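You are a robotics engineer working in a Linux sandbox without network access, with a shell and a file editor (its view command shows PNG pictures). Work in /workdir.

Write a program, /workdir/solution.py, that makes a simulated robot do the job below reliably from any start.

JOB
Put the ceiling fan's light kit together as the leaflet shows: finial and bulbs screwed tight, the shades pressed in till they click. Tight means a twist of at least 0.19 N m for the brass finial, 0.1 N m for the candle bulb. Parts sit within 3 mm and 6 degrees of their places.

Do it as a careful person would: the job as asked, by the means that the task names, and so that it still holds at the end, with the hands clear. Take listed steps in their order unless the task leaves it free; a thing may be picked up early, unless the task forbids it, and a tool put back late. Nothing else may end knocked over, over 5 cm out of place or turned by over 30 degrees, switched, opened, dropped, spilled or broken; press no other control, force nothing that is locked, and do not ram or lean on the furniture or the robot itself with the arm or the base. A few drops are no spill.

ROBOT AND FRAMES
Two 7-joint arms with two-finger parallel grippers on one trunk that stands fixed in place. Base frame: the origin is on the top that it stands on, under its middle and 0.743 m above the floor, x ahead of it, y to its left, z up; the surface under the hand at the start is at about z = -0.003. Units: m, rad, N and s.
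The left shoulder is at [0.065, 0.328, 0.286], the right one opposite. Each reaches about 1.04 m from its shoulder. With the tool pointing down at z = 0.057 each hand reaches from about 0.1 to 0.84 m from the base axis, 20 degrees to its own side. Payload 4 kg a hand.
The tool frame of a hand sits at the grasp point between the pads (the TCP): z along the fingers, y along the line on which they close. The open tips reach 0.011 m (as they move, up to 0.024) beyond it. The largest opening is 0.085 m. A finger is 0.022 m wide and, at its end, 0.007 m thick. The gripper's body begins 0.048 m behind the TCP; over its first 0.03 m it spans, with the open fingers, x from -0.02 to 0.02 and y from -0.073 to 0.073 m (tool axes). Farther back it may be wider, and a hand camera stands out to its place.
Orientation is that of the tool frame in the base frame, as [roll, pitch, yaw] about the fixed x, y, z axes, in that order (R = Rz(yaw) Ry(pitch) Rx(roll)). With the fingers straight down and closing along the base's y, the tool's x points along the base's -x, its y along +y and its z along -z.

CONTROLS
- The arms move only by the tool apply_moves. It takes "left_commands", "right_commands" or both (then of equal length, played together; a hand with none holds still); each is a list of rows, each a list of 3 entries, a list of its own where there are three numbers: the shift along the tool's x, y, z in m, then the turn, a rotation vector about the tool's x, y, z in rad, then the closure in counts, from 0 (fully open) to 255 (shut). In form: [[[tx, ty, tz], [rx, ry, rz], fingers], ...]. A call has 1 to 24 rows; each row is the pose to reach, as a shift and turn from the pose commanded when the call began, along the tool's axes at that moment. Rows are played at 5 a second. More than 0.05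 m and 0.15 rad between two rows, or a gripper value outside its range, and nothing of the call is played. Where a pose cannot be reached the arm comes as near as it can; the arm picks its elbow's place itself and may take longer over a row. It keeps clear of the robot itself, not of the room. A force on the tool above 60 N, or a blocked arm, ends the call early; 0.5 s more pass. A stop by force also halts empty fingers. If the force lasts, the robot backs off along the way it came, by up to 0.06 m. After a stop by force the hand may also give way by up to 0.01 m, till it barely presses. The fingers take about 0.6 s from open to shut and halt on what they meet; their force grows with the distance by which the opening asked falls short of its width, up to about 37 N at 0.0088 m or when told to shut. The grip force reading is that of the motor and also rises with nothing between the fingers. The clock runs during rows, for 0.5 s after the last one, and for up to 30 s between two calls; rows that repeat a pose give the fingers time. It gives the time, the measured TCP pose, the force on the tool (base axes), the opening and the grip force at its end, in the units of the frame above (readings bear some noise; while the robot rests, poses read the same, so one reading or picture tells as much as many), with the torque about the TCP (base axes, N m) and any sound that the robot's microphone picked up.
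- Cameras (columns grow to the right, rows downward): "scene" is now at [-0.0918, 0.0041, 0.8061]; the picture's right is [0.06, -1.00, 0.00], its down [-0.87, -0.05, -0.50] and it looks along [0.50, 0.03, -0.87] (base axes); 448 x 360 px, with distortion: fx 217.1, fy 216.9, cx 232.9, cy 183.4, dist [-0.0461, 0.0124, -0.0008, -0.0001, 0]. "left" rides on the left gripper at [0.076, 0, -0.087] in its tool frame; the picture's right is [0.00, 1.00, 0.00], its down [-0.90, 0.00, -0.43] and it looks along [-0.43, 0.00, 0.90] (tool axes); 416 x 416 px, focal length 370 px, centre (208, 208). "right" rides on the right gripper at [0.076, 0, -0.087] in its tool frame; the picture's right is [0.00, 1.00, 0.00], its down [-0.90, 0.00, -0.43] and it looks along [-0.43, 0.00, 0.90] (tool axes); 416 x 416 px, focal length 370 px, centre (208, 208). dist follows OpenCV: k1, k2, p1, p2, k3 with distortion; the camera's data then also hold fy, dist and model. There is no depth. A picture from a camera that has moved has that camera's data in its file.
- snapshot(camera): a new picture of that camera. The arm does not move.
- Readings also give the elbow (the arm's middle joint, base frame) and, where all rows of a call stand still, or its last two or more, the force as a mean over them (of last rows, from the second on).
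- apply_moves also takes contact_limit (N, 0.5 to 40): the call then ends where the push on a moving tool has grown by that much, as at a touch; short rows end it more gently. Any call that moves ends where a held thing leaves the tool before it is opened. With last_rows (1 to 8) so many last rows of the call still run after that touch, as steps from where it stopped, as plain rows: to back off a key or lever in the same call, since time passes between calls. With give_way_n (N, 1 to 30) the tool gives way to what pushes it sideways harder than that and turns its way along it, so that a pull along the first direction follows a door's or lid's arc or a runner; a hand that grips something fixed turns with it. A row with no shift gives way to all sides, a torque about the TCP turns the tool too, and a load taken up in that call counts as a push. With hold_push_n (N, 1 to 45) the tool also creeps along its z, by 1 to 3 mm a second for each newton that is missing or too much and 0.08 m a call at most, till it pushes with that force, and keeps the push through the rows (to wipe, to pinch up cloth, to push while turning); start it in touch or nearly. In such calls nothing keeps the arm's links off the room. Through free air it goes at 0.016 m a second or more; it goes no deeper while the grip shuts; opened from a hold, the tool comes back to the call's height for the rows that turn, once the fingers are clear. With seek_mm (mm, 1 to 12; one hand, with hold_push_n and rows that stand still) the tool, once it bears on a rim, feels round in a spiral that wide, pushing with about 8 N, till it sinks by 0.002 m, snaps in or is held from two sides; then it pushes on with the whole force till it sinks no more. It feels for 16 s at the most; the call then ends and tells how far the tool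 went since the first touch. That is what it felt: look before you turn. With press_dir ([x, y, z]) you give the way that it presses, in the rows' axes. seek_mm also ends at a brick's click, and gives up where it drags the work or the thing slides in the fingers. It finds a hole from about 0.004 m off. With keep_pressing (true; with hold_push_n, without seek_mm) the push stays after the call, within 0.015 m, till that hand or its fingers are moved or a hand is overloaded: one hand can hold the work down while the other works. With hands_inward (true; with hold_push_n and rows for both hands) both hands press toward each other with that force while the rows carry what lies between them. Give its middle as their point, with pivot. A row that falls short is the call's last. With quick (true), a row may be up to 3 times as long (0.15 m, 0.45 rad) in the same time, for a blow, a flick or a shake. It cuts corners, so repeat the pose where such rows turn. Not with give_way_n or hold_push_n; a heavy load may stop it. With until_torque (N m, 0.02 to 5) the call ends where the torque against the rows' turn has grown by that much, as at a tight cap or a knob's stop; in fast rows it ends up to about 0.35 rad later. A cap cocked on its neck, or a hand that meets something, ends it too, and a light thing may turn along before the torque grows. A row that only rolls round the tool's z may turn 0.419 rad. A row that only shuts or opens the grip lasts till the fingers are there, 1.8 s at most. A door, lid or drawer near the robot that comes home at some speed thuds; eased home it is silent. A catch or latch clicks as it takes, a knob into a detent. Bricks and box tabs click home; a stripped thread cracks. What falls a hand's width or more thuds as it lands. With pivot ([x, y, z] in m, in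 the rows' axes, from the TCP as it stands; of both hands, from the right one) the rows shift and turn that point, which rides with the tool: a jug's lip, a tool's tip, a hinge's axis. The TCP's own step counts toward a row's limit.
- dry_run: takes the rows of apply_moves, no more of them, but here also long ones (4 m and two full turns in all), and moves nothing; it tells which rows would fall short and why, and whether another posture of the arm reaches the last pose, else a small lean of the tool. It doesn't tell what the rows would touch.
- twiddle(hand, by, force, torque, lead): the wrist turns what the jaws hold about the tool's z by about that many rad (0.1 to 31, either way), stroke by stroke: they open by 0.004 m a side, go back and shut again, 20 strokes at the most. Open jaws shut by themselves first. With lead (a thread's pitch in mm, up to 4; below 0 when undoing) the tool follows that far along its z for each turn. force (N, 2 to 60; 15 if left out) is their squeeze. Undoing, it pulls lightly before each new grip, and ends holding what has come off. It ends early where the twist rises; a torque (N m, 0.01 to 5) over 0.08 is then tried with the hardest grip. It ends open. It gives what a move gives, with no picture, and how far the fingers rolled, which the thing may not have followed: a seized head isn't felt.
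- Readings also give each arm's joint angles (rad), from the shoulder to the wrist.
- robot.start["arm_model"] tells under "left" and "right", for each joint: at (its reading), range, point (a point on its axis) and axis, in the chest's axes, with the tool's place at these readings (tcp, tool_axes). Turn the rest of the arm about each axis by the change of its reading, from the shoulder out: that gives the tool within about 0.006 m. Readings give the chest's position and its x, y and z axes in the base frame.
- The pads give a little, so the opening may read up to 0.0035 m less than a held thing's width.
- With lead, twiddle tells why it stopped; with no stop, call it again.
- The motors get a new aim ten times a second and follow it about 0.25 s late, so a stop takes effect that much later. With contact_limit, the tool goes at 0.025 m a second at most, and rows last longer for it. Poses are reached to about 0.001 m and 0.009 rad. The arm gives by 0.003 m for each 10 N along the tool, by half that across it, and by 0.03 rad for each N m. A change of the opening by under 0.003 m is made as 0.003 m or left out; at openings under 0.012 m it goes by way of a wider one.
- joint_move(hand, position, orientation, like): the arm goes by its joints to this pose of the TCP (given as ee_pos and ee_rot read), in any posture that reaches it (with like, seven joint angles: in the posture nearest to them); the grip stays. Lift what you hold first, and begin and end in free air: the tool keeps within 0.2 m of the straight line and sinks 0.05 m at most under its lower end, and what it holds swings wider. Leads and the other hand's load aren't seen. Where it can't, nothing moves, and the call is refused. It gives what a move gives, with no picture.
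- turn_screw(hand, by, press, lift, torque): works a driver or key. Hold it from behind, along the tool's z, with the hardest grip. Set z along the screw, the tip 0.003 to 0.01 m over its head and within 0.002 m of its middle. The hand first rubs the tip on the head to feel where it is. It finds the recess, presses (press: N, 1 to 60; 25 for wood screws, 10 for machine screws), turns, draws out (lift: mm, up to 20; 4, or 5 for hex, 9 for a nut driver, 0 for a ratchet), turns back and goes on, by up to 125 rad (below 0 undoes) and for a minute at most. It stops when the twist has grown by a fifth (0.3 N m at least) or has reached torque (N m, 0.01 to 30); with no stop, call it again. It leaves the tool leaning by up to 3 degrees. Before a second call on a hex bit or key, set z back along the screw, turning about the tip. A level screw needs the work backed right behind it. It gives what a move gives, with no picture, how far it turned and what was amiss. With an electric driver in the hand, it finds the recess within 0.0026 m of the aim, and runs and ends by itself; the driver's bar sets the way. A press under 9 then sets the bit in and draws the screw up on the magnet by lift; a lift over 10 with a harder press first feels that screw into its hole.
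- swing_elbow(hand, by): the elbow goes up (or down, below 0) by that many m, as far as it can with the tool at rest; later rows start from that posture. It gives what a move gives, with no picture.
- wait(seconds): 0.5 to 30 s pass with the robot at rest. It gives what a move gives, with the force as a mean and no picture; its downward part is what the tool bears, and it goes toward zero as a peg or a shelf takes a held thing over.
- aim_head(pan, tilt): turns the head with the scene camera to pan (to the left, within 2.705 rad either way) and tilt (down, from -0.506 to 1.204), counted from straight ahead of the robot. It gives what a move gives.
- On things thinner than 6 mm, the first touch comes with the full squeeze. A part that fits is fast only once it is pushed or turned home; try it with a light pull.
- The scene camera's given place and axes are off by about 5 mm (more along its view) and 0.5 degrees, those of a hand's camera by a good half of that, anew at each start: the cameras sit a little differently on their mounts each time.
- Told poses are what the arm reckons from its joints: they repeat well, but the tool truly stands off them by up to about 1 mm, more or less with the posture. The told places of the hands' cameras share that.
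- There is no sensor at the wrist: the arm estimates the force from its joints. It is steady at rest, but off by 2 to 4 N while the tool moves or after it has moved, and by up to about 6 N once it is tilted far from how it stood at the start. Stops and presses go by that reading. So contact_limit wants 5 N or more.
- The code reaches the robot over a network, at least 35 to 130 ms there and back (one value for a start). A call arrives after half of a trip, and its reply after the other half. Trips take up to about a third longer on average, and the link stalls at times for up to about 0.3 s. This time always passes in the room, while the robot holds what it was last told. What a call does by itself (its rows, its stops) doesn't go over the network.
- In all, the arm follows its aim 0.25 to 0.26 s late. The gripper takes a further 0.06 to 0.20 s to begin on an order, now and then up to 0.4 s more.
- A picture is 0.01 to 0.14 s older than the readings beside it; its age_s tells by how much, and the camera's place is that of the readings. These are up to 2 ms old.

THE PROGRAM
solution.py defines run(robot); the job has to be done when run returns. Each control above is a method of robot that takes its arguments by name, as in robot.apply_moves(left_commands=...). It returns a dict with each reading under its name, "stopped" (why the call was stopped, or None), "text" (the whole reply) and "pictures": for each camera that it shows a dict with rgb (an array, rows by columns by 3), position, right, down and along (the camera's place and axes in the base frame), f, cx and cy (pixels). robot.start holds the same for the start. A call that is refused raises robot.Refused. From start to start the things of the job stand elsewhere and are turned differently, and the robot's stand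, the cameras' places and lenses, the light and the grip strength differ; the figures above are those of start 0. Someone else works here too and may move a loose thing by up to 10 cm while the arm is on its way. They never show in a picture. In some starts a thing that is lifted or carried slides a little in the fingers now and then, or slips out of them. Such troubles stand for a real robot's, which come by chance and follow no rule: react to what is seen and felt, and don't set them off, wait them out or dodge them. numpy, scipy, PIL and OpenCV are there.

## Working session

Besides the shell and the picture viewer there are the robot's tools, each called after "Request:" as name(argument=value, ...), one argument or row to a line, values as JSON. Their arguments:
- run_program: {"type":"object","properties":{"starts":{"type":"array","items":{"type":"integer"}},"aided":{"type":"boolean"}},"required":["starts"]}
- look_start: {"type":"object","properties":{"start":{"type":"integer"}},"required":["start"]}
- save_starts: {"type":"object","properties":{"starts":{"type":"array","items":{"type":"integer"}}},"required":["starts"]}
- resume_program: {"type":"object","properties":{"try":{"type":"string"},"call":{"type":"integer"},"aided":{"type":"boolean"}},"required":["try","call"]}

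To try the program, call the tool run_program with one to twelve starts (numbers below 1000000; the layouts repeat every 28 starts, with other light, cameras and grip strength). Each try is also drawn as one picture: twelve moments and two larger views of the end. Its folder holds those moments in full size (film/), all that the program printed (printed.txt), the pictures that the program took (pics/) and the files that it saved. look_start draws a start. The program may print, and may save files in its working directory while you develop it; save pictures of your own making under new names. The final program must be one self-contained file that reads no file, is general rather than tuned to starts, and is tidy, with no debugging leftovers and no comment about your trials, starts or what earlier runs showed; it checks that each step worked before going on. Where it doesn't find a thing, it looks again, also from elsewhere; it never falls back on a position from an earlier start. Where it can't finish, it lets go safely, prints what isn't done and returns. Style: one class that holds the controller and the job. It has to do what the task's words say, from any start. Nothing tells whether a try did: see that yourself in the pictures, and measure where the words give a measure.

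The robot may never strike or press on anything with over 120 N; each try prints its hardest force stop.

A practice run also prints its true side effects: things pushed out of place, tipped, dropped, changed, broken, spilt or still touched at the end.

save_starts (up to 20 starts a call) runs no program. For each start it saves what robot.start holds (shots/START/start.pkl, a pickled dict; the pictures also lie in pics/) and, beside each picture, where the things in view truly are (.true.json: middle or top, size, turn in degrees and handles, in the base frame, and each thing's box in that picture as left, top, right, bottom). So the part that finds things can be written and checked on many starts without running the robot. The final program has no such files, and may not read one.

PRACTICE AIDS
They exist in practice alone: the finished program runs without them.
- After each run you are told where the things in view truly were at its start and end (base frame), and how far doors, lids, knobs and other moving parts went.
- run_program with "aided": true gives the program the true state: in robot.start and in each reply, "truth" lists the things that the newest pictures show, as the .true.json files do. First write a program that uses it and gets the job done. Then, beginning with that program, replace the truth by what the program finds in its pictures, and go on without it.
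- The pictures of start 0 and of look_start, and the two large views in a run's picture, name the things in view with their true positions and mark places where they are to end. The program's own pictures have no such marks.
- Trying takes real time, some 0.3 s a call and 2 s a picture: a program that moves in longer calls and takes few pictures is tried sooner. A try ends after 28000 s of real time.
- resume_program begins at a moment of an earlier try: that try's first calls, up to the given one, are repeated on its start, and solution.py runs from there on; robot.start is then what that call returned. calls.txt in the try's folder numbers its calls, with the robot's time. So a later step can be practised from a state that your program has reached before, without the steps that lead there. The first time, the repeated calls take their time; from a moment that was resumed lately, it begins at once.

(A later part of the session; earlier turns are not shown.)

```bash
cd /workdir && cat src/e_job.py | head -420
```

```text
    # ------------------------------------------------------------------ fetching a part

    def span(self, grip, slack=0.011):
        """The opening with which the fingers pass a part."""
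        return min(grip.width * self.scale + slack, OPEN)

    def grasps(self, part, grip):
        """Ways to take a part where it lies: TCPs, tool axes, their worth, and how each holds it."""
        lean, side, spin = (grid.ravel() for grid in np.meshgrid(np.radians(grip.leans), [0, np.pi], around(48)))
        spun = part.R @ turn(np.outer(spin, UP))
        R = spun @ turn([0, grip.flare, 0]) @ turn(np.outer(lean, [1, 0, 0])) @ turn(np.outer(side, UP)) @ DOWN_AXES
        sound = (R[:, 2, 2] < -0.3) & (np.abs(R[:, 2, 1]) < (1 if grip.out else 0.5))
        lean, side, spun, R = lean[sound], side[sound], spun[sound], R[sound]
        across, depth = np.tile(PAD_SPOTS.T, len(grip.ups))
        up = np.repeat(grip.ups, len(PAD_SPOTS))
        touch = np.array([grip.out + 0 * up, 0 * up, up]) * self.scale
        spots = np.array([across, 0 * up, tip_reach(grip.width * self.scale) - depth])
        p = part.p + np.swapaxes(spun @ touch - R @ spots, 1, 2)
        local = hand_balls(self.span(grip, grip.slack))
        points = p[:, :, None] + np.einsum('nij,bj->nbi', R, local[:, :3])[:, None]
        balls = np.concatenate([points, np.broadcast_to(local[:, 3:], points.shape[:-1] + (1,))], -1)
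        r, h = SECTION[part.kind].T * self.scale
        lowest = np.min(part.p[2] + h * part.R[2, 2] - r * np.hypot(*part.R[:2, 2]))
        ground = np.clip(lowest, self.table + 0.001, self.table + 0.006)
        gap = np.min([self.gaps(balls, self.things(part)) - 0.0015, self.gaps(balls, [part]) + 0.002,
                      balls[..., 2] - balls[..., 3] - ground], axis=(0, 3))
        worth = 1000 * (np.minimum(depth, 0.009 - 0.7 * np.abs(across)) + 0.15 * depth - 0.3 * np.abs(up - up[0])
                        + 4 * np.minimum(gap, 0) + 1.6 * np.minimum(gap, 0.003) + 0.15 * np.minimum(gap, 0.01))
        best = np.arange(len(R)), worth.argmax(1)
        worth = worth[best] - 2 * np.minimum(lean, np.pi / 2) ** 2 - 4 * R[:, 2, 2]
        for place, way in self.foiled:
            worth -= 10 * np.exp(-20 * np.sum((R[..., 2] - way) ** 2, 1)) * (np.linalg.norm(part.p - place) < 0.03)
        return p[best], R, worth, list(zip(lean, side))

    def seatings(self, hand, held):
        """Rates the ways to lower a held part into a free seat: postures, merits, seats and tool axes."""
        rise = RISE[held.kind]
        seats = [index for index in SEATS[held.kind] if (held.kind, index) not in self.mounted for _ in range(24)]
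        R = np.tile(spins(24) @ held.R.T, (len(seats) // 24, 1, 1))
        feet = np.array([self.seat(index) for index in seats])
        stops = [feet + height * self.scale * UP - R @ held.p for height in (CARRY, rise.top + 0.015, rise.dropped)]
        stops.append(stops[-1] - 0.05 * R[..., 2])
        q, merit = self.stances(hand, stops, R, self.span(held.grip), overlap=0.004)
        if abs(held.R[1, 2]) > 0.9:  # held by its ends, with a finger under it
            merit[:] = -np.inf
        remote = np.linalg.norm(feet - self.arms['right' if self.facing > 0 else 'left'].base, axis=1)
        return q, merit + 10 * (remote - remote.max()), seats, R

    def plans(self, part):
        """Good ways to take a part, best first; one from which it can't go straight to a seat counts far less."""
        plans = []
        for grip in GRIPS[part.kind]:
            p, R, worth, holds = self.grasps(part, grip)
            for hand in HANDS if holds else []:
                stops = [p - BACK * R[..., 2], p, p + BACK * UP]
                q, merit = self.stances(hand, stops, R, self.span(grip, grip.slack), overlap=0.006)
                for i in {holds[i]: i for i in np.argsort(merit + worth)}.values():
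                    plans.append(Record(worth=merit[i] + worth[i] + self.random.normal(0, 0.1 + self.tries / 4),
                                        part=part, hand=hand, q=q[i], held=self.as_held(part, p[i], R[i], grip)))
        good = []
        for plan in sorted(plans, key=lambda each: -each.worth):
            if plan.worth > max([each.worth - 2 for each in good] + [-100]):
                onward = self.seatings(plan.hand, plan.held)[1].max()
                plan.worth, plan.direct = plan.worth + max(onward, -14), np.isfinite(onward)
                good.append(plan)
        return sorted(good, key=lambda each: -each.worth)

    def choose(self, kind):
        """The part of that kind which is easiest to get."""
        if all(t.kind != kind for t in self.loose):
            self.search([kind], self.hints[:-3:-1], self.random.normal(0, 0.02, 2))
        parts = [part for part in self.loose if part.kind == kind]
        if not parts:
            self.vain_searches, self.phantoms = min(self.vain_searches + 1, 3), []
            raise RuntimeError(f'no {kind} is to be seen')
        plans = [plan for part in parts for plan in self.plans(part)] if len(parts) > 1 else []
        return max(plans, key=lambda each: each.worth).part if plans else parts[0]

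    def fetch(self, part):
        """Looks at a part closely and takes it up, unless it has gone."""
        hands = [plan.hand for plan in self.plans(part)[:1]] or HANDS
        self.park(OTHER[hands[0]])
        views = self.look_twice(hands, self.marks(part), 0.18 + self.height(part.kind) / 2, 0.9, part)
        self.review(views, part.p, 0.12)
        if all(t is not part for t in self.loose) or not self.confirm(part, views, tilts(part.R[:, 2])):
            return
        plans = self.plans(part)
        if all(plan.worth < CRAMPED for plan in plans) and self.make_room(part):
            return
        if not plans:
            self.forget(part)
            raise RuntimeError(f'no hand can get at the {part.kind}')
        hand, grip = plans[0].hand, plans[0].held.grip
        plans = [plan for plan in plans if plan.hand == hand and plan.held.grip is grip]
        self.park(OTHER[hand])
        self.grip(hand, self.span(grip, grip.slack))
        held = plans[self.travel(hand, np.array([plan.q for plan in plans]), [plan.worth for plan in plans])].held
        view = self.snap(hand)
        there = self.refit(part, views + [view], self.things()) and self.match(part, [view], self.things()) > FAINT
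        self.forget(part)
        if not there:
            return
        R = part.R @ held.R.T
        p = part.p - R @ held.p
        self.reach_round(hand, part, p, R)
        self.grip(hand, 0)
        self.held[hand] = self.as_held(part, *self.pose(hand), grip)
        self.check_grip(hand)
        self.vain_searches = 0
        self.lift(hand)

    def make_room(self, part):
        """Fetches the nearest neighbour that is easy to get, if a part has one; tells whether it has."""
        def distance(other):
            return np.linalg.norm(self.middle(other) - self.middle(part))
        for other in sorted(self.loose, key=distance):
            if other.kind in SEATS and 0 < distance(other) < 0.12:
                if any(plan.worth > CRAMPED / 2 for plan in self.plans(other)):
                    self.fetch(other)
                    return True
        return False

    def lift(self, hand):
        """Takes a gripped part up; one that reaches under the fitter is first drawn out sideways."""
        def cost(out):
            slide = balls + np.linspace(0, np.r_[out, 0], 6)[:, None]
            rise = slide[-1] + np.linspace(0, np.r_[BACK * UP, 0], 12)[:, None]
            rubs = -np.minimum(self.gaps(slide, self.things()).min(1), 0).mean()
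            return (self.gaps(rise, [self.fitter]).min() < 0) + np.linalg.norm(out) * (1 + 500 * rubs)

        (p, R), ease = self.pose(hand), 0.005 * UP
        balls = self.standing_balls(hand, self.held[hand]) + np.r_[ease, 0]
        best = min(np.vstack([far * level(around(12)) for far in (0, 0.015, 0.03, 0.05)]), key=cost)
        self.move(hand, p + best + ease, R, step=0.005)
        self.move(hand, p + best + BACK * UP, R, step=0.012)

    def reach_round(self, hand, part, p, R):
        """Slides the open fingers round a part; where one meets a neighbour, tries a little to the side."""
        asides = np.outer([-0.002, 0.002], R[:, 1])
        pads = hand_balls(self.opening(hand))[:PADS]
        room = [self.gaps(np.column_stack([p + aside + pads[:, :3] @ R.T, pads[:, 3]]), self.things()).min()
                for aside in asides]
        for aside in [0, *asides[np.argsort(room)[::-1]]]:
            self.move(hand, p + aside - 0.045 * R[:, 2], R)
            self.move(hand, p + aside, R, step=0.005, contact_limit=TOUCH)
            if (p - self.pose(hand)[0]) @ R[:, 2] < 0.0035:
                return
        self.foiled.append((part.p, R[:, 2]))
        raise RuntimeError(f'the fingers did not get round the {part.kind}')

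    def secure_bulb(self):
        """Bulbs may roll a little once the board is touched: one that might roll off it is taken up first."""
        risks = []
        for board, bulb in itertools.permutations(self.loose, 2):
            if (board.kind, bulb.kind) == ('board', 'bulb') and abs(bulb.R[2, 2]) < 0.5:
                belly = bulb.p + bulb.R[:, 2] * GRIPS['bulb'][0].ups[0] * self.scale
                for way in np.outer([1, -1], unit(np.cross(bulb.R[:, 2], UP))):
                    steps = np.arange(-0.003, ROLL, 0.001)
                    track = (belly + np.outer(steps, way) - board.p) @ board.R / self.scale
                    off = (np.abs(track) > FACE['board'][2])[:, :2].any(1)
                    if off[-1] and not off[0]:
                        risks.append((steps[off.argmax()] + ROLL / 2 * way @ unit(self.fitter.p - board.p), bulb))
        if risks:
            self.fetch(min(risks, key=lambda risk: risk[0])[1])
        self.settled = not risks or any(self.held.values())

    def put_down(self, hand):
        """Lays what a hand holds on a clear spot, if it can so that a better grip is to be had."""
        held = self.held[hand]
        held.R = frame(held.R[:, 2], np.array([0.01, 1, 0]))
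        self.park(OTHER[hand])
        spots = self.fitter.p + 0.03 * np.array([(x, self.facing * y, 0) for x in range(-11, 11) for y in range(-8, 6)])
        spots = spots[np.abs(np.linalg.norm(spots - self.arms[hand].base, axis=1) - 0.55) < 0.22]
        room = self.gaps(np.column_stack([spots + 0.02 * UP, np.full(len(spots), 0.08)]), self.things())
        room -= 0.03 / (1 + self.tries) * np.linalg.norm(spots - self.pose(hand)[0], axis=1)
        spots = spots[np.argsort(-room + self.random.normal(0, 0.004, len(room)))[:6]]
        lays = [self.thing(held.kind, spot + rise * UP - R[:, 2] * self.height(held.kind) / 2, R)
                for spot in spots for rise, turns in self.rests(held.kind)[held.kind == 'bulb':3] for R in turns[::2]]
        R = np.vstack([lay.R @ spins(12) @ held.R.T for lay in lays])
        p = np.repeat([lay.p for lay in lays], 12, 0) - R @ held.p
        q, merit = self.stances(hand, [p + 0.06 * UP, p], R, self.span(held.grip))
        slopes = np.arcsin(np.clip(R[:, 2] @ held.R[:, 2], -1, 1))
        merit -= 10 * np.abs(R[:, 2, 1]) + 40 * np.abs(np.sin(2 * slopes))
        for i in np.argsort(-merit.reshape(-1, 12).max(1))[:16]:
            if any(plan.direct for plan in self.plans(lays[i])[:1]):
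                merit[12 * i:12 * i + 12] += 20
                break
        i = self.travel(hand, q, merit)
        self.move(hand, p[i] + 0.02 * UP, R[i])
        self.move(hand, p[i] - 0.015 * UP, R[i], step=0.003, contact_limit=TOUCH)
        self.loose.append(self.load(hand))
        self.let_go(hand, self.span(held.grip))

    def let_go(self, hand, width):
        """Opens a hand and draws it back; from a pinched wall it goes along that wall."""
        held, self.held[hand] = self.held[hand], None
        way = unit(held.R[:, 2] * [1, 0, 1]) if held and held.grip.out else -UP
        self.grip(hand, width)
        p, R = self.pose(hand)
        self.move(hand, p + BACK * R @ way, R, step=0.015)

    # ------------------------------------------------------------------ setting a part in

    def check_fitter(self, views, others=()):
        """Brings the place of the fitter, which stands loose, up to date; gives the views trued on it."""
        fitter = self.thing('fitter', np.r_[self.fitter.p[:2], self.table], self.fitter.R)
        others = self.things(self.fitter) + list(others)
        views = self.fit([(fitter, SPREAD['fitter'])], views, others, 10)
        fitter.score = self.match(fitter, views, others)
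        if fitter.score < FAINT or np.linalg.norm(fitter.p - self.fitter.p) > 0.01:
            raise RuntimeError('the fitter is not where it was')
        self.fitter = fitter
        return views

    def measure_load(self, hand, views):
        """Finds anew how a part sits in the fingers, where it may have slid or swung, and the fitter under it."""
        part, R = self.load(hand), self.pose(hand)[1]
        part.R = frame(part.R[:, 2], R[:, 1])
        spread = [0.0015, 0.004, 0.004, 0.1, 0.05 if part.kind in ('bulb', 'shade') else 0.01, 0]
        views = self.check_fitter(views, [part])
        for swings, slide in (([0.25, -0.25], 0.005), ([0.5, -0.5, 0.8, -0.8], 0.011), ([0.15, -0.15], 0.004)):
            if part.score < SURE:
                self.refit(part, views, self.things(), np.outer(swings, R[:, 1]),
                           slide * level(around(7)) @ R[:, [0, 2, 1]].T, spread, FAINT)
        if part.score < SEEN:
            raise RuntimeError(f'the {part.kind} is not to be made out in the hand')
        self.fit([(part, np.divide(spread, 3)), (self.fitter, SPREAD['fitter'])], views, self.things(), 3)
        self.held[hand] = self.as_held(part, *self.pose(hand), self.held[hand].grip)
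        return part

    def carry(self, hand, point, **limits):
        """Takes the lower end of the held part straight to a point, with the part upright."""
        R = righting(self.load(hand).R[:, 2]) @ self.pose(hand)[1]
        return self.move(hand, point - R @ self.held[hand].p, R, **limits)

    def has_dropped(self, part, index):
        """Whether a part has gone past the seat's rim."""
        rise = RISE[part.kind]
        off = part.p - self.seat(index, (rise.rim + rise.dropped) / 2)
        return off[2] < 0 and np.hypot(*off[:2]) < 0.004

    def set_in(self, hand):
        """Lowers the held part into a seat while the other hand watches, and lets go once it is in."""
        kind, grip, watcher = self.held[hand].kind, self.held[hand].grip, OTHER[hand]
        rise = RISE[kind]
        q, merit, seats, _ = self.seatings(hand, self.held[hand])
        if not np.isfinite(merit.max()):
            return self.put_down(hand)
        index, self.clicked = seats[self.travel(hand, q, merit)], False
        balls, down = self.standing_balls(hand, self.held[hand]), (rise.dropped - CARRY) * self.scale * UP
        shifts = [*np.linspace(0, down, 4), down - BACK * self.pose(hand)[1][:, 2]]
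        self.claimed[hand] = np.vstack([balls + np.r_[shift, 0.01] for shift in shifts])
        self.check_fitter([self.look([watcher], self.marks(self.fitter), 0.38, 0.7, but=self.fitter)])
        for attempt in range(3):
            self.carry(hand, self.seat(index, rise.top + 0.016))
            views = self.look_twice([watcher], self.marks(self.load(hand))[:10], 0.17 + self.height(kind) / 2, 0.5)
            self.measure_load(hand, views + [self.snap(hand)])
            for shift in [0 * UP, *0.0014 * attempt * level(around(6) + attempt)][:7 if attempt else 1]:
                self.carry(hand, self.seat(index, rise.top + 0.008) + shift)
                self.carry(hand, self.seat(index, rise.top + 0.004) + shift)
                if kind == 'shade':
                    self.carry(hand, self.seat(index, rise.rim + 0.008) + shift, step=0.005, contact_limit=TOUCH)
                self.carry(hand, self.seat(index, rise.dropped - 0.002) + shift, step=0.003, contact_limit=TOUCH)
                if self.has_dropped(self.load(hand), index) and self.seen_dropped(self.load(hand), index, watcher):
                    self.let_go(hand, self.span(grip))
                    self.mounted[kind, index] = rise.dropped
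                    if not self.seen_dropped(self.seated(kind, index), index, watcher):
                        raise RuntimeError(f'the {kind} did not stay in its seat')
                    self.claimed[hand] = NO_BALLS
                    return None
                self.carry(hand, np.r_[self.load(hand).p[:2], self.seat(index, rise.top + 0.008)[2]], step=0.01)
        raise RuntimeError(f'the {kind} does not go in')

    def gauge(self, part, index, views):
        """Fits the fitter and a part that stands in one of its seats; tells whether the part is there."""
        known = dict(self.mounted)
        self.mounted.pop((part.kind, index), None)
        try:
            views = self.check_fitter(views, [part])
            trials = [self.thing(part.kind, self.seat(index, height), part.R)
                      for height in sorted(set(vars(RISE[part.kind]).values()))]
            for trial in trials:
                self.fit([(trial, [0.001, 0.001, 0.003, 0.03, 0.03, 0])], views, self.things(), 4)
                trial.score = self.match(trial, views, self.things())
        finally:
            self.mounted = known
        vars(part).update(vars(max(trials, key=lambda t: t.score - 12 * min(abs(t.p[2] - part.p[2]), 0.006))))
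        return part.score > FAINT

    def seen_dropped(self, part, index, watcher):
        return self.gauge(part, index, [self.snap(watcher)]) and self.has_dropped(part, index)

    # ------------------------------------------------------------------ making a part fast

    def overhead(self, hand, p, width, rolls):
        """For each angle of the last joint, the posture over p with the tool straight down, and a merit."""
        q, merit = self.stances(hand, [p + BACK * UP, p], spins(8) @ DOWN_AXES, width, overlap=0.01)
        merit[np.abs(q[:, 4]) > 1] = -np.inf
        q = np.tile(q[merit.argmax()], (len(rolls), 1))
        q[:, 6] = np.array(rolls) * self.arms[hand].axes[6, 2]
        return q, merit.max()

    def holds(self, hand, index):
        """Rates the ways to hold the fitter by a cup but the given one: postures, merits, cups and grips."""
        cups, bearing, lean, side = (grid.ravel() for grid in np.meshgrid(
            [k for k in range(4) if k != index], np.linspace(-1.4, 1.4, 11), np.radians([30, 45, 60, 72]), [0, np.pi]))
        R = (self.fitter.R @ turn(np.outer((cups + 1) * np.pi / 2 + bearing, UP)) @ turn(np.outer(lean, [1, 0, 0]))
             @ turn(np.outer(side, UP)) @ DOWN_AXES)
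        p = np.array([self.seat(k, 0.047) for k in cups]) - 0.01 * R[..., 2]
        width = 2 * self.radius('cup') + 0.012
        q, merit = self.stances(hand, [p - BACK * R[..., 2], p], R, width, overlap=-0.003)
        able = np.flatnonzero(np.isfinite(merit))
        for i, balls in zip(able, self.arm_balls(hand, q[able], width) if len(able) else []):
            gap = apart(np.vstack([balls, balls + np.r_[BACK * R[i, :, 2], 0]]), self.claimed[OTHER[hand]]).min()
            merit[i] += 100 * min(gap - 0.05, 0) if gap > 0.015 else -np.inf
        return Record(q=q, merit=merit - np.abs(bearing), p=(p - self.fitter.p) @ self.fitter.R,
                      R=self.fitter.R.T @ R, width=width)

    def hold_fitter(self, index, p, width):
        """Has one hand hold the fitter so that the other can turn freely at p; tells which that is."""
        offers = []
        for hand in HANDS:
            q, merit = self.overhead(hand, p, width, np.linspace(-STROKE / 2, STROKE / 2, 13))
            balls = self.arm_balls(hand, q, width)[:, PADS:].reshape(-1, 4)
            self.claimed[hand] = np.vstack([balls, balls - np.r_[BACK * UP, 0]])
            holds = self.holds(OTHER[hand], index)
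            offers.append((merit + holds.merit.max(), hand, q[0], holds))
        merit, hand, q, holds = max(offers, key=lambda offer: offer[0])
        helper = OTHER[hand]
        self.claimed = {hand: NO_BALLS, helper: NO_BALLS}
        if not np.isfinite(merit):
            raise RuntimeError('there is no room for both hands at the fitter')
        self.park(hand)
        self.grip(helper, holds.width)
        i = self.travel(helper, holds.q, holds.merit)
        self.check_fitter([self.snap(helper)])
        cup, R = self.fitter.p + self.fitter.R @ holds.p[i], self.fitter.R @ holds.R[i]
        self.move(helper, cup - 0.03 * R[:, 2], R)
        self.move(helper, cup, R, step=0.005, contact_limit=TOUCH)
        self.grip(helper, 0)
        if abs(self.opening(helper) - 2 * self.radius('cup')) > 0.005:
            raise RuntimeError('the fitter is not between the fingers')
        self.grip(hand, width)
        self.travel(hand, q[None])
        return hand

    def roll(self, hand, axes, angle, sink=0.0, step=0.41, first=1, **limits):
        """Rolls the tool about its z to that angle from the given axes, after some still rows, and sinks it."""
        twist = angle - rotation_vector(axes.T @ self.pose(hand)[1])[2]
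        count = int(np.ceil(abs(twist) / step + 1e-6))
        shares = np.r_[np.zeros(first), np.arange(1, count + 1) / count][:24, None]
        stopped = self.play(hand, shares * sink * UP, shares * twist * UP, **limits)
        if not stopped and shares[-1, 0] < 1:
            return self.roll(hand, axes, angle, (1 - shares[-1, 0]) * sink, step, **limits)
        return stopped

    def screw(self, kind, index):
        """Turns a part down its thread, stroke by stroke, till it is tight."""
        rise, grip = RISE[kind], GRIPS[kind][0]
        width, above = self.span(grip, 0.0135), grip.ups[0] + (tip_reach(grip.width) - 0.009) / self.scale
        hand = self.hold_fitter(index, self.seat(index, rise.dropped + above), width)
        self.check_fitter([self.snap(hand)])
        R = frame(-UP, self.pose(hand)[1][:, 0])
        axes, height, lead = R @ turn(STROKE / 2 * UP), self.mounted[kind, index], THREAD[kind] * STROKE / (2 * np.pi)
        self.move(hand, self.seat(index, height + above + 0.03), R)
        if self.move(hand, self.seat(index, height + above), R, step=0.005, contact_limit=TOUCH):
            raise RuntimeError(f'the fingers did not get round the {kind}')
        stops = 0
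        for _ in range(int((rise.dropped - rise.home) / lead) + 7):
            sink = min(lead, height - rise.home)
            self.closure[hand] = 255
            stopped = self.roll(hand, axes, STROKE / 2, sink, first=3, until_torque=TIGHT,
                                step=0.3 if height - rise.home > 1.7 * lead else 0.14)
            stops = stops + 1 if stopped else 0
            if stops == 2:
                break
            height -= sink
            self.grip(hand, width)
            self.roll(hand, axes, -STROKE / 2)
        self.let_go(hand, width)
        self.let_go(OTHER[hand], 2 * self.radius('cup') + 0.012)
        self.park(hand)
        self.mounted[kind, index] = height
        part = self.seated(kind, index)
        views = self.look_twice([OTHER[hand]], self.marks(part), 0.22, 0.4)
        if not self.gauge(part, index, views) or part.p[2] > self.seat(index, rise.home + 0.003)[2] or stops < 2:
            raise RuntimeError(f'the {kind} is not tight')

    def press(self, kind, index):
        """Reaches into a shade, either side of its bulb, and bears on the rim with the knuckles till it clicks."""
        width = 2 * (SHADE_MOUTH * self.scale - KNUCKLE[0])
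        rim = RISE[kind].dropped + (self.height(kind) + tip_reach(width)) / self.scale
        outward = unit(self.seat(index) - self.fitter.p)
        axes = spins(24) @ DOWN_AXES
        stops = [self.seat(index, rim) + height * UP for height in (BACK, -KNUCKLE[1] / 2)]
        offers = [(hand, *self.stances(hand, stops, axes, width, overlap=0.005)) for hand in HANDS]
        hand, q, merit = max(offers, key=lambda offer: offer[2].max())
        self.park(OTHER[hand])
        R = axes[self.travel(hand, q, merit + 3 * axes[..., 0] @ outward)]
        self.grip(hand, width)
        self.check_fitter([self.snap(hand)])
        p = self.seat(index, rim)
        self.move(hand, p + 0.02 * UP, R)
        idle, pushed = self.now[hand + '_ft_force'][2], np.zeros(3)
        self.move(hand, p - KNUCKLE[1] * UP, R, step=0.005, contact_limit=2 * TOUCH)
        while not self.clicked and self.now[hand + '_ft_force'][2] - idle < HARDEST and pushed[2] < 0.045:
            step = np.r_[(p - self.pose(hand)[0])[:2], -0.003] @ R
            self.play(hand, [step / 2, step], np.zeros((2, 3)))
            pushed += step
        self.play(hand, np.linspace(0, -pushed, 5), np.zeros((5, 3)))
        self.move(hand, p + BACK * UP, R, step=0.012)
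        if not self.clicked:
            raise RuntimeError('the shade did not click')

    # ------------------------------------------------------------------ the job

    def withdraw(self):
        """Takes both hands clear of the work; a carried part stays in its hand."""
        self.claimed = {hand: NO_BALLS for hand in HANDS}
```

```bash
cd /workdir && cat src/e_job.py | tail -n +421; cat dev/build.sh; cat dev/sub.py
```

```text
        for hand in HANDS:
            p, R = self.pose(hand)
            if self.held[hand]:
                self.move(hand, p + max(self.table + CARRY - self.load(hand).p[2], 0) * UP, R, step=0.015)
            elif self.gaps(self.standing_balls(hand)[:PADS], self.things()).min() < 0.015 or p[2] < 0.12:
                self.let_go(hand, min(self.opening(hand) + 0.01 * (self.closure[hand] == 255), OPEN))
        upper = max(HANDS, key=lambda each: self.pose(each)[0][2])
        with contextlib.suppress(RuntimeError):  # where its way is barred, the other arm goes first
            self.park(upper)
        self.park(OTHER[upper])
        self.park(upper)

    def next_step(self):
        """Does what the leaflet asks for next."""
        kind = self.undone()[0]
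        waiting = [index for index in SEATS[kind] if (kind, index) in self.mounted.keys() - self.done]
        if not self.settled and self.tries < 3 and not self.mounted:
            self.secure_bulb()
        elif waiting:
            if kind in THREAD:
                self.screw(kind, waiting[0])
            elif kind == 'shade' and not self.clicked:
                self.press(kind, waiting[0])
            self.mounted[kind, waiting[0]] = RISE[kind].home
            self.done.add((kind, waiting[0]))
        elif not any(self.held.values()):
            self.fetch(self.choose(kind))
        for hand in HANDS:
            if self.held[hand] and self.held[hand].kind == kind:
                self.set_in(hand)
            elif self.held[hand]:
                self.put_down(hand)

    def undone(self):
        return [kind for kind in SEATS for index in SEATS[kind] if (kind, index) not in self.done]

    def take_stock(self):
        """After a setback, sees where the fitter is and whether the part last set in is still there."""
        self.withdraw()
        views = self.look_twice(self.free_hands(), self.marks(self.fitter), 0.45, 1.2, self.fitter)
        if not self.refit(self.fitter, views, self.fixed):
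            self.fitter = self.find_one('fitter', views, self.fitter.p, 0.12)
        self.park(views[0].hand)
        for kind, index in self.mounted.keys() - self.done:
            part = self.seated(kind, index)
            views = self.look_twice(self.free_hands(), self.marks(part), 0.24, 0.6)
            self.park(views[0].hand)
            if not self.gauge(part, index, views) or not self.has_dropped(part, index):
                del self.mounted[kind, index]
                self.hints.append(part.p)

    def assemble(self):
        """Works through the leaflet, takes stock after each setback, and ends with the hands empty and clear."""
        ready, upset = False, False
        while self.undone() and self.tries < 24:
            left = len(self.undone())
            try:
                if not ready:
                    self.get_ready()
                elif upset:
                    self.take_stock()
                ready, upset = True, False
                self.next_step()
            except (RuntimeError, self.robot.Refused) as setback:
                print(f'Setback: {setback}.')
                upset = True
            self.tries = self.tries + 1 if len(self.undone()) == left else 0
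        try:
            self.withdraw()
            for hand in HANDS:
                if self.held[hand]:
                    self.put_down(hand)
                    self.park(hand)
        except (RuntimeError, self.robot.Refused) as setback:
            print(f'The hands could not be taken clear: {setback}.')
        print('Not done: ' + ', '.join(self.undone()) + '.' if self.undone() else 'The light kit is put together.')


def run(robot):
    LightKit(robot).assemble()
#!/bin/bash
# usage: build.sh [final | STOP_AFTER MAX_SETBACKS [RESUME]]
cd /workdir; cat src/*.py > solution.py
if [ "$1" != final ]; then printf '\n\nSTOP_AFTER, MAX_SETBACKS, RESUME = %s, %s, "%s"\n' ${1:-99} ${2:-99} "${3:+/workdir/$3}" >> solution.py; cat dev/hooks.py >> solution.py; fi
python3 -m py_compile solution.py && wc -l solution.py
def sub(f,a,b,n=1):
    f='/workdir/src/'+{'a':'a_head','b':'b_arm','c':'c_see','d':'d_find','e':'e_job'}[f]+'.py' if len(f)==1 else f
    s=open(f).read(); assert a in s,(f,a); open(f,'w').write(s.replace(a,b) if n==0 else s.replace(a,b,n))
def redef(f,name,text):
    """replace a whole method"""
    import re
    f='/workdir/src/'+{'a':'a_head','b':'b_arm','c':'c_see','d':'d_find','e':'e_job'}[f]+'.py'
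    s=open(f).read(); a=s.index('    def %s('%name); m=re.search(r'\n\n(    def |    @|    # ---|\ndef )',s[a:]); b=a+m.start()+1 if m else len(s)
    open(f,'w').write(s[:a]+text.strip('\n')+'\n'+s[b:] if text else s[:a]+s[b+1:])
```

```bash
cd /workdir && cat dev/hooks.py; cat tmp/legs.py; cat tmp/legs4.py; cat tmp/t.sh; ls runs | tail -30; nproc
```

```text
# ---------------------------------------------------------------- DEV HOOKS
import pickle, time, copy, traceback
np.set_printoptions(precision=4, suppress=True, linewidth=200)
_T = open('trace.txt', 'w'); _Q = open('joints.txt', 'w'); _V = open('views.pkl', 'wb'); _D = [0]; _N = [0]; _TR = [None]; _C0 = time.process_time()
def _log(k, *a):
    print('%6.1f %5.0f ' % (k.now['t'], time.process_time() - _C0) + ' ' * _D[0] + ' '.join(str(x) for x in a), file=_T, flush=True)
def _fmt(k, x):
    if isinstance(x, Record):
        if hasattr(x, 'kind'):
            m = k.middle(x); e = ''
            c = [np.array(t['centre']) - m for t in (_TR[0] or []) if t['name'].endswith(x.kind)]
            if c: e = ' err' + str(np.round(min(c, key=np.linalg.norm) * 1e3, 1))
            return '<%s %s %s %.2f%s>' % (x.kind, m, np.round(x.R[:, 2 if x.kind in SECTION else 0], 2), x.score, e)
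        if hasattr(x, 'rgb'): return 'v%d' % x.n
        if hasattr(x, 'direct'):
            if not hasattr(x, 'hand'): return 'noplan'
            R = x.part.R @ x.held.R.T
            return 'plan(%.1f %s direct=%s z=%s lean=%.0f)' % (x.worth, x.hand, x.direct, np.round(R[:, 2], 2), np.degrees(np.arccos(np.clip(-x.held.R[2, 2], -1, 1))))
        return 'rec'
    if isinstance(x, (list, tuple)): return '[' + ' '.join(_fmt(k, y) for y in x) + ']' if len(x) < 5 else '[..]'
    if isinstance(x, np.ndarray): return str(x) if x.size <= 7 else '.'
    if isinstance(x, float): return '%.4f' % x
    return str(x)[:90]
def _wrap(name, post=None, pre=False):
    f = getattr(LightKit, name)
    def g(k, *a, **kw):
        if pre: _log(k, '>' + name, *[_fmt(k, x) for x in a]); _D[0] += 1
        try: r = f(k, *a, **kw)
        except Exception as e:
            _log(k, '!' + name, repr(e)[:300]); raise
        finally: _D[0] -= pre
        if post: post(k, r, *a, **kw)
        elif not pre or r is not None: _log(k, name, *[_fmt(k, x) for x in a], '->', _fmt(k, r))
        return r
    setattr(LightKit, name, g)
def _state(k): return {n: v for n, v in vars(k).items() if n not in ('robot', 'now')}, {n: v for n, v in k.now.items() if n != 'pictures'}
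class _Spy:
    def __init__(s, r): s.r = r; s.n = 0
    def __getattr__(s, n):
        f = getattr(s.r, n)
        if n in ('start', 'Refused'): return f
        def g(**kw):
            s.last = f(**kw); s.n += 1; return s.last
        return g
def _snap(k, v, hand):
    v.n = _N[0]; _N[0] += 1; r = k.robot.last; _TR[0] = r.get('truth')
    pickle.dump(dict(n=v.n, hand=hand, pic=r['pictures'][hand], balls=v.balls, truth=r.get('truth'), state=_state(k)), _V); _V.flush()
    _log(k, 'snap', hand, 'v%d' % v.n, np.round(v.at, 3), np.round(v.axes[:, 2], 2))
def _call(k, r, control, **kw):
    h = kw.get('hand') or ('left' if 'left_commands' in kw else 'right'); n = k.now
    e = ' dq %.2f' % np.abs(k.joints(h) - kw['like']).max() + ' q' + str(np.round(k.joints(h), 2)) if 'like' in kw else ' F%s M%s w%s rows%d' % (n[h + '_ft_force'], n[h + '_moment'][2], n[h + '_gripper_width'], len(kw.get(h + '_commands', [])))
    if control == 'apply_moves': print(k.robot.n, h[0], k.joints(h), n[h + '_elbow'], np.round(k.pose(h)[1][:, 2], 3), [l for l in n['text'].splitlines() if not l.startswith(('left_', 'right_', 'chest', 'head', 't:'))], file=_Q, flush=True)
    _log(k, '#%d' % k.robot.n, control[:5], h[0], n[h + '_ee_pos'], e, (r or '')[:110], n.get('heard') or '')
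def _move(k, r, hand, p, R, **kw):
    e = k.pose(hand)[0] - p
    if np.linalg.norm(e) > 0.0008: _log(k, '   off', np.round(e * 1e3, 1))
_wrap('snap', _snap); _wrap('call', _call); _wrap('move', _move)
_find = LightKit.find; _refit = LightKit.refit
_wrap('refit', lambda k, r, t, views, *a, **kw: _log(k, 'refit', _fmt(k, t), _fmt(k, views), r))
_refit2 = LightKit.refit
def _quiet(k, *a):
    LightKit.refit = _refit
    try: return _find(k, *a)
    finally: LightKit.refit = _refit2
LightKit.find = _quiet
_wrap('find', lambda k, r, kind, *a: [_log(k, 'found', _fmt(k, t)) for t in r[:6]] or _log(k, 'found no', kind))
_wrap('plans', lambda k, r, part: _log(k, 'plans', _fmt(k, part), len(r), _fmt(k, r[:1])))
_wrap('check_fitter', lambda k, r, views, *a: _log(k, 'fitter', _fmt(k, k.fitter), _fmt(k, views), *[np.round((b.at - a.at) * 1e3, 1) for a, b in zip(views, r)]))
for _n in ('gauge', 'has_dropped', 'measure_load'): _wrap(_n)
for _n in ('fetch', 'set_in', 'screw', 'press', 'put_down', 'take_stock', 'get_ready', 'search', 'hold_fitter', 'withdraw', 'let_go', 'secure_bulb'): _wrap(_n, pre=True)
_step = LightKit.next_step
def _next(k):
    pickle.dump(_state(k)[0], open('state%d.pkl' % k.robot.n, 'wb')); _log(k, 'STEP at call', k.robot.n, 'scale %.3f table %.4f' % (k.scale, k.table))
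    if len(k.done) >= STOP_AFTER: raise SystemExit
    return _step(k)
LightKit.next_step = _next
_stock = LightKit.take_stock; _S = [0]
def _st(k):
    _S[0] += 1
    if _S[0] > MAX_SETBACKS: raise SystemExit
    return _stock(k)
LightKit.take_stock = _st
def run(robot):
    robot = _Spy(robot)
    if RESUME:
        k = LightKit.__new__(LightKit); k.phantoms = []; k.vain_searches = 0; vars(k).update(pickle.load(open(RESUME, 'rb'))); k.robot, k.now = robot, robot.start
        robot.n = int(RESUME.split('state')[-1][:-4])
        if 'left_ee_pos' not in k.now: k.now = robot.wait(seconds=0.5)
        LightKit.get_ready = lambda k: None
    else: k = LightKit(robot)
    try: k.assemble()
    except SystemExit: print('stopped early')
    except Exception: print(traceback.format_exc()[-120:]); _log(k, traceback.format_exc())
    print('t', k.now['t'], 'cpu %.0f' % (time.process_time() - _C0), 'calls', robot.n, 'pics', _N[0], 'undone', k.undone(), 'MB', __import__('resource').getrusage(0).ru_maxrss // 1024)
exec(open('/workdir/dev/off.py').read())
import re
legs=[]
class Out(Exception): pass
for d in sorted(glob.glob('runs/04[6-9]_*')+glob.glob('runs/05*')):
    st=sorted(glob.glob(d+'/state*.pkl'),key=lambda f:int(f.split('state')[-1][:-4]))
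    if not st or not os.path.exists(d+'/joints.txt'): continue
    k=LightKit.__new__(LightKit); vars(k).update(pickle.load(open(st[-1],'rb')))
    L=open(d+'/trace.txt').read().splitlines()
    if '>get_ready' not in L[0]: continue
    J={int(l.split()[0]):np.array(re.search(r'\[(.*?)\]',l).group(1).split(),float) for l in open(d+'/joints.txt')}
    ev=[];t0=c0=0
    for l in L:
        m=re.match(r'\s*(\S+)\s+(\S+)\s+#(\d+) (\w+) (\w) ',l)
        if 'snap ' in l: t0,c0=float(l.split()[0]),c0
        if '!call Refused' in l: ev.append(dict(kind='ref'))
        if not m: continue
        t,c,n,kind,h=float(m[1]),float(m[2]),int(m[3]),m[4],m[5]
        q1=J[n] if kind=='apply' else np.array(re.search(r' q\[(.*?)\]',l).group(1).split(),float)
        w=float(re.search(r' w(\S+)',l).group(1)) if kind=='apply' else None
        ev.append(dict(kind=kind,h={'l':'left','r':'right'}[h],q=q1,dt=t-t0,dc=c-c0,n=n,w=w)); t0,c0=t,c
    q={};W={};i=0;ti={h:0 for h in HANDS}
    def swing(h,goal,halv=3):
        global i
        qq=np.linspace(q[h],goal,9); tcp=k.links(h,qq)[0][:,7]
        sinks=min(tcp[0,2],tcp[-1,2])-tcp[:,2].min(); strays=np.linalg.norm(tcp-np.linspace(tcp[0],tcp[-1],9),axis=1).max()
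        if i>=len(ev): raise Out
        e=ev[i]
        near=e['kind']=='joint' and np.linalg.norm(k.links(h,e['q'][None])[0][0,7]-tcp[-1])<0.015 and np.abs(e['q']-goal).max()<np.abs(e['q']-qq[4]).max()
        if near or not halv or (sinks<0.035 and strays<0.15 and e['kind']=='ref') or (sinks<0.033 and strays<0.147):
            if e['kind']=='apply': raise Out
            i+=1
            legs.append(dict(run=d[5:],h=h,a=q[h],b=goal,ref=e['kind']=='ref',dt=e.get('dt'),dc=e.get('dc'),n=e.get('n'),other=q[OTHER[h]],w=W[h],sinks=sinks,strays=strays,end=e.get('q')))
            if e['kind']=='joint':
                q[h]=e['q']
                if not near: raise Out
                return True
        return halv>0 and swing(h,qq[4],halv-1) and swing(h,goal,halv-1)
    lost=0
    while i<len(ev):
        e=ev[i]
        if e['kind']=='apply': q[e['h']]=e['q']; W[e['h']]=e['w']; i+=1; continue
        nxt=next((x for x in ev[i:] if x['kind']=='joint'),None)
        if nxt is None: break
        h=nxt['h']
        if ti[h]>=len(k.trail[h]): break
        g=k.trail[h][ti[h]]; ti[h]+=1
        try:
            if not swing(h,g): print(d,'gave up'); break
        except Out: print(d,'lost at',ev[min(i,len(ev)-1)].get('n')); break
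pickle.dump((legs,k.arms),open('tmp/legs.pkl','wb')); print(len(legs),sum(l['ref'] for l in legs))
exec(open('/workdir/dev/off.py').read())
from scipy.optimize import least_squares
G=pickle.load(open('tmp/G.pkl','rb')); G=[l for l in G if l['dc']==0]
D=np.array([l['d'] for l in G]); dt=np.array([l['dt'] for l in G]); Ln=np.array([l['len'] for l in G])
f=lambda x:x[0]+np.maximum((D*x[1:8]).max(1),Ln*x[8])-dt
x=least_squares(f,[0.6]+[2.9]*7+[3],loss='cauchy',f_scale=0.1).x; r=-f(x); print(x,len(G))
print(np.histogram(r,[-5,-1,-.5,-.25,0,.25,.5,.75,1,1.5,2,3,9]))
for l,e in sorted(zip(G,r),key=lambda t:-t[1])[:45]:
    print('+%.1f'%e,l['run'][1:3]+':'+l['run'][9:],'#%d'%l['n'],l['h'][0],'w%.0f'%(l['w']*1e3),'sink %.0f line %.0f tilt %.1f/%.1f oth %.0f mast %.0f low %.0f'%(l['sinks']*1e3,l['line']*1e3,l['tilt'],l['tiltend'],l['other_gap']*1e3,l['mast']*1e3,l['low']*1e3),' '.join('%.1f'%x for x in l['a']),'|',' '.join('%.1f'%x for x in l['b']))
#!/bin/bash
# t.sh RUN START FROM_T TO_T [grep -v pattern] : compact trace between two robot times
f=$(printf '/workdir/runs/%03d_start%s/trace.txt' $1 $2)
awk -v a=$3 -v b=$4 '$1>=a && $1<=b' $f | grep -v "${5:-#[0-9]* joint}" | sed 's/stopped in row/row/; s/; the commanded.*one *//; s/; the commanded.*//; s/  */ /g' | cut -c1-${W:-190}
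052_start26
052_start45
052_start48
052_start54
052_start55
052_start68
052_start82
053_start110
053_start166
053_start179
053_start194
053_start222
053_start26
053_start34
053_start38
053_start48
053_start54
053_start76
054_start280
054_start281
054_start282
054_start283
054_start284
054_start285
054_start287
054_start288
054_start289
054_start293
054_start294
054_start295
2
```

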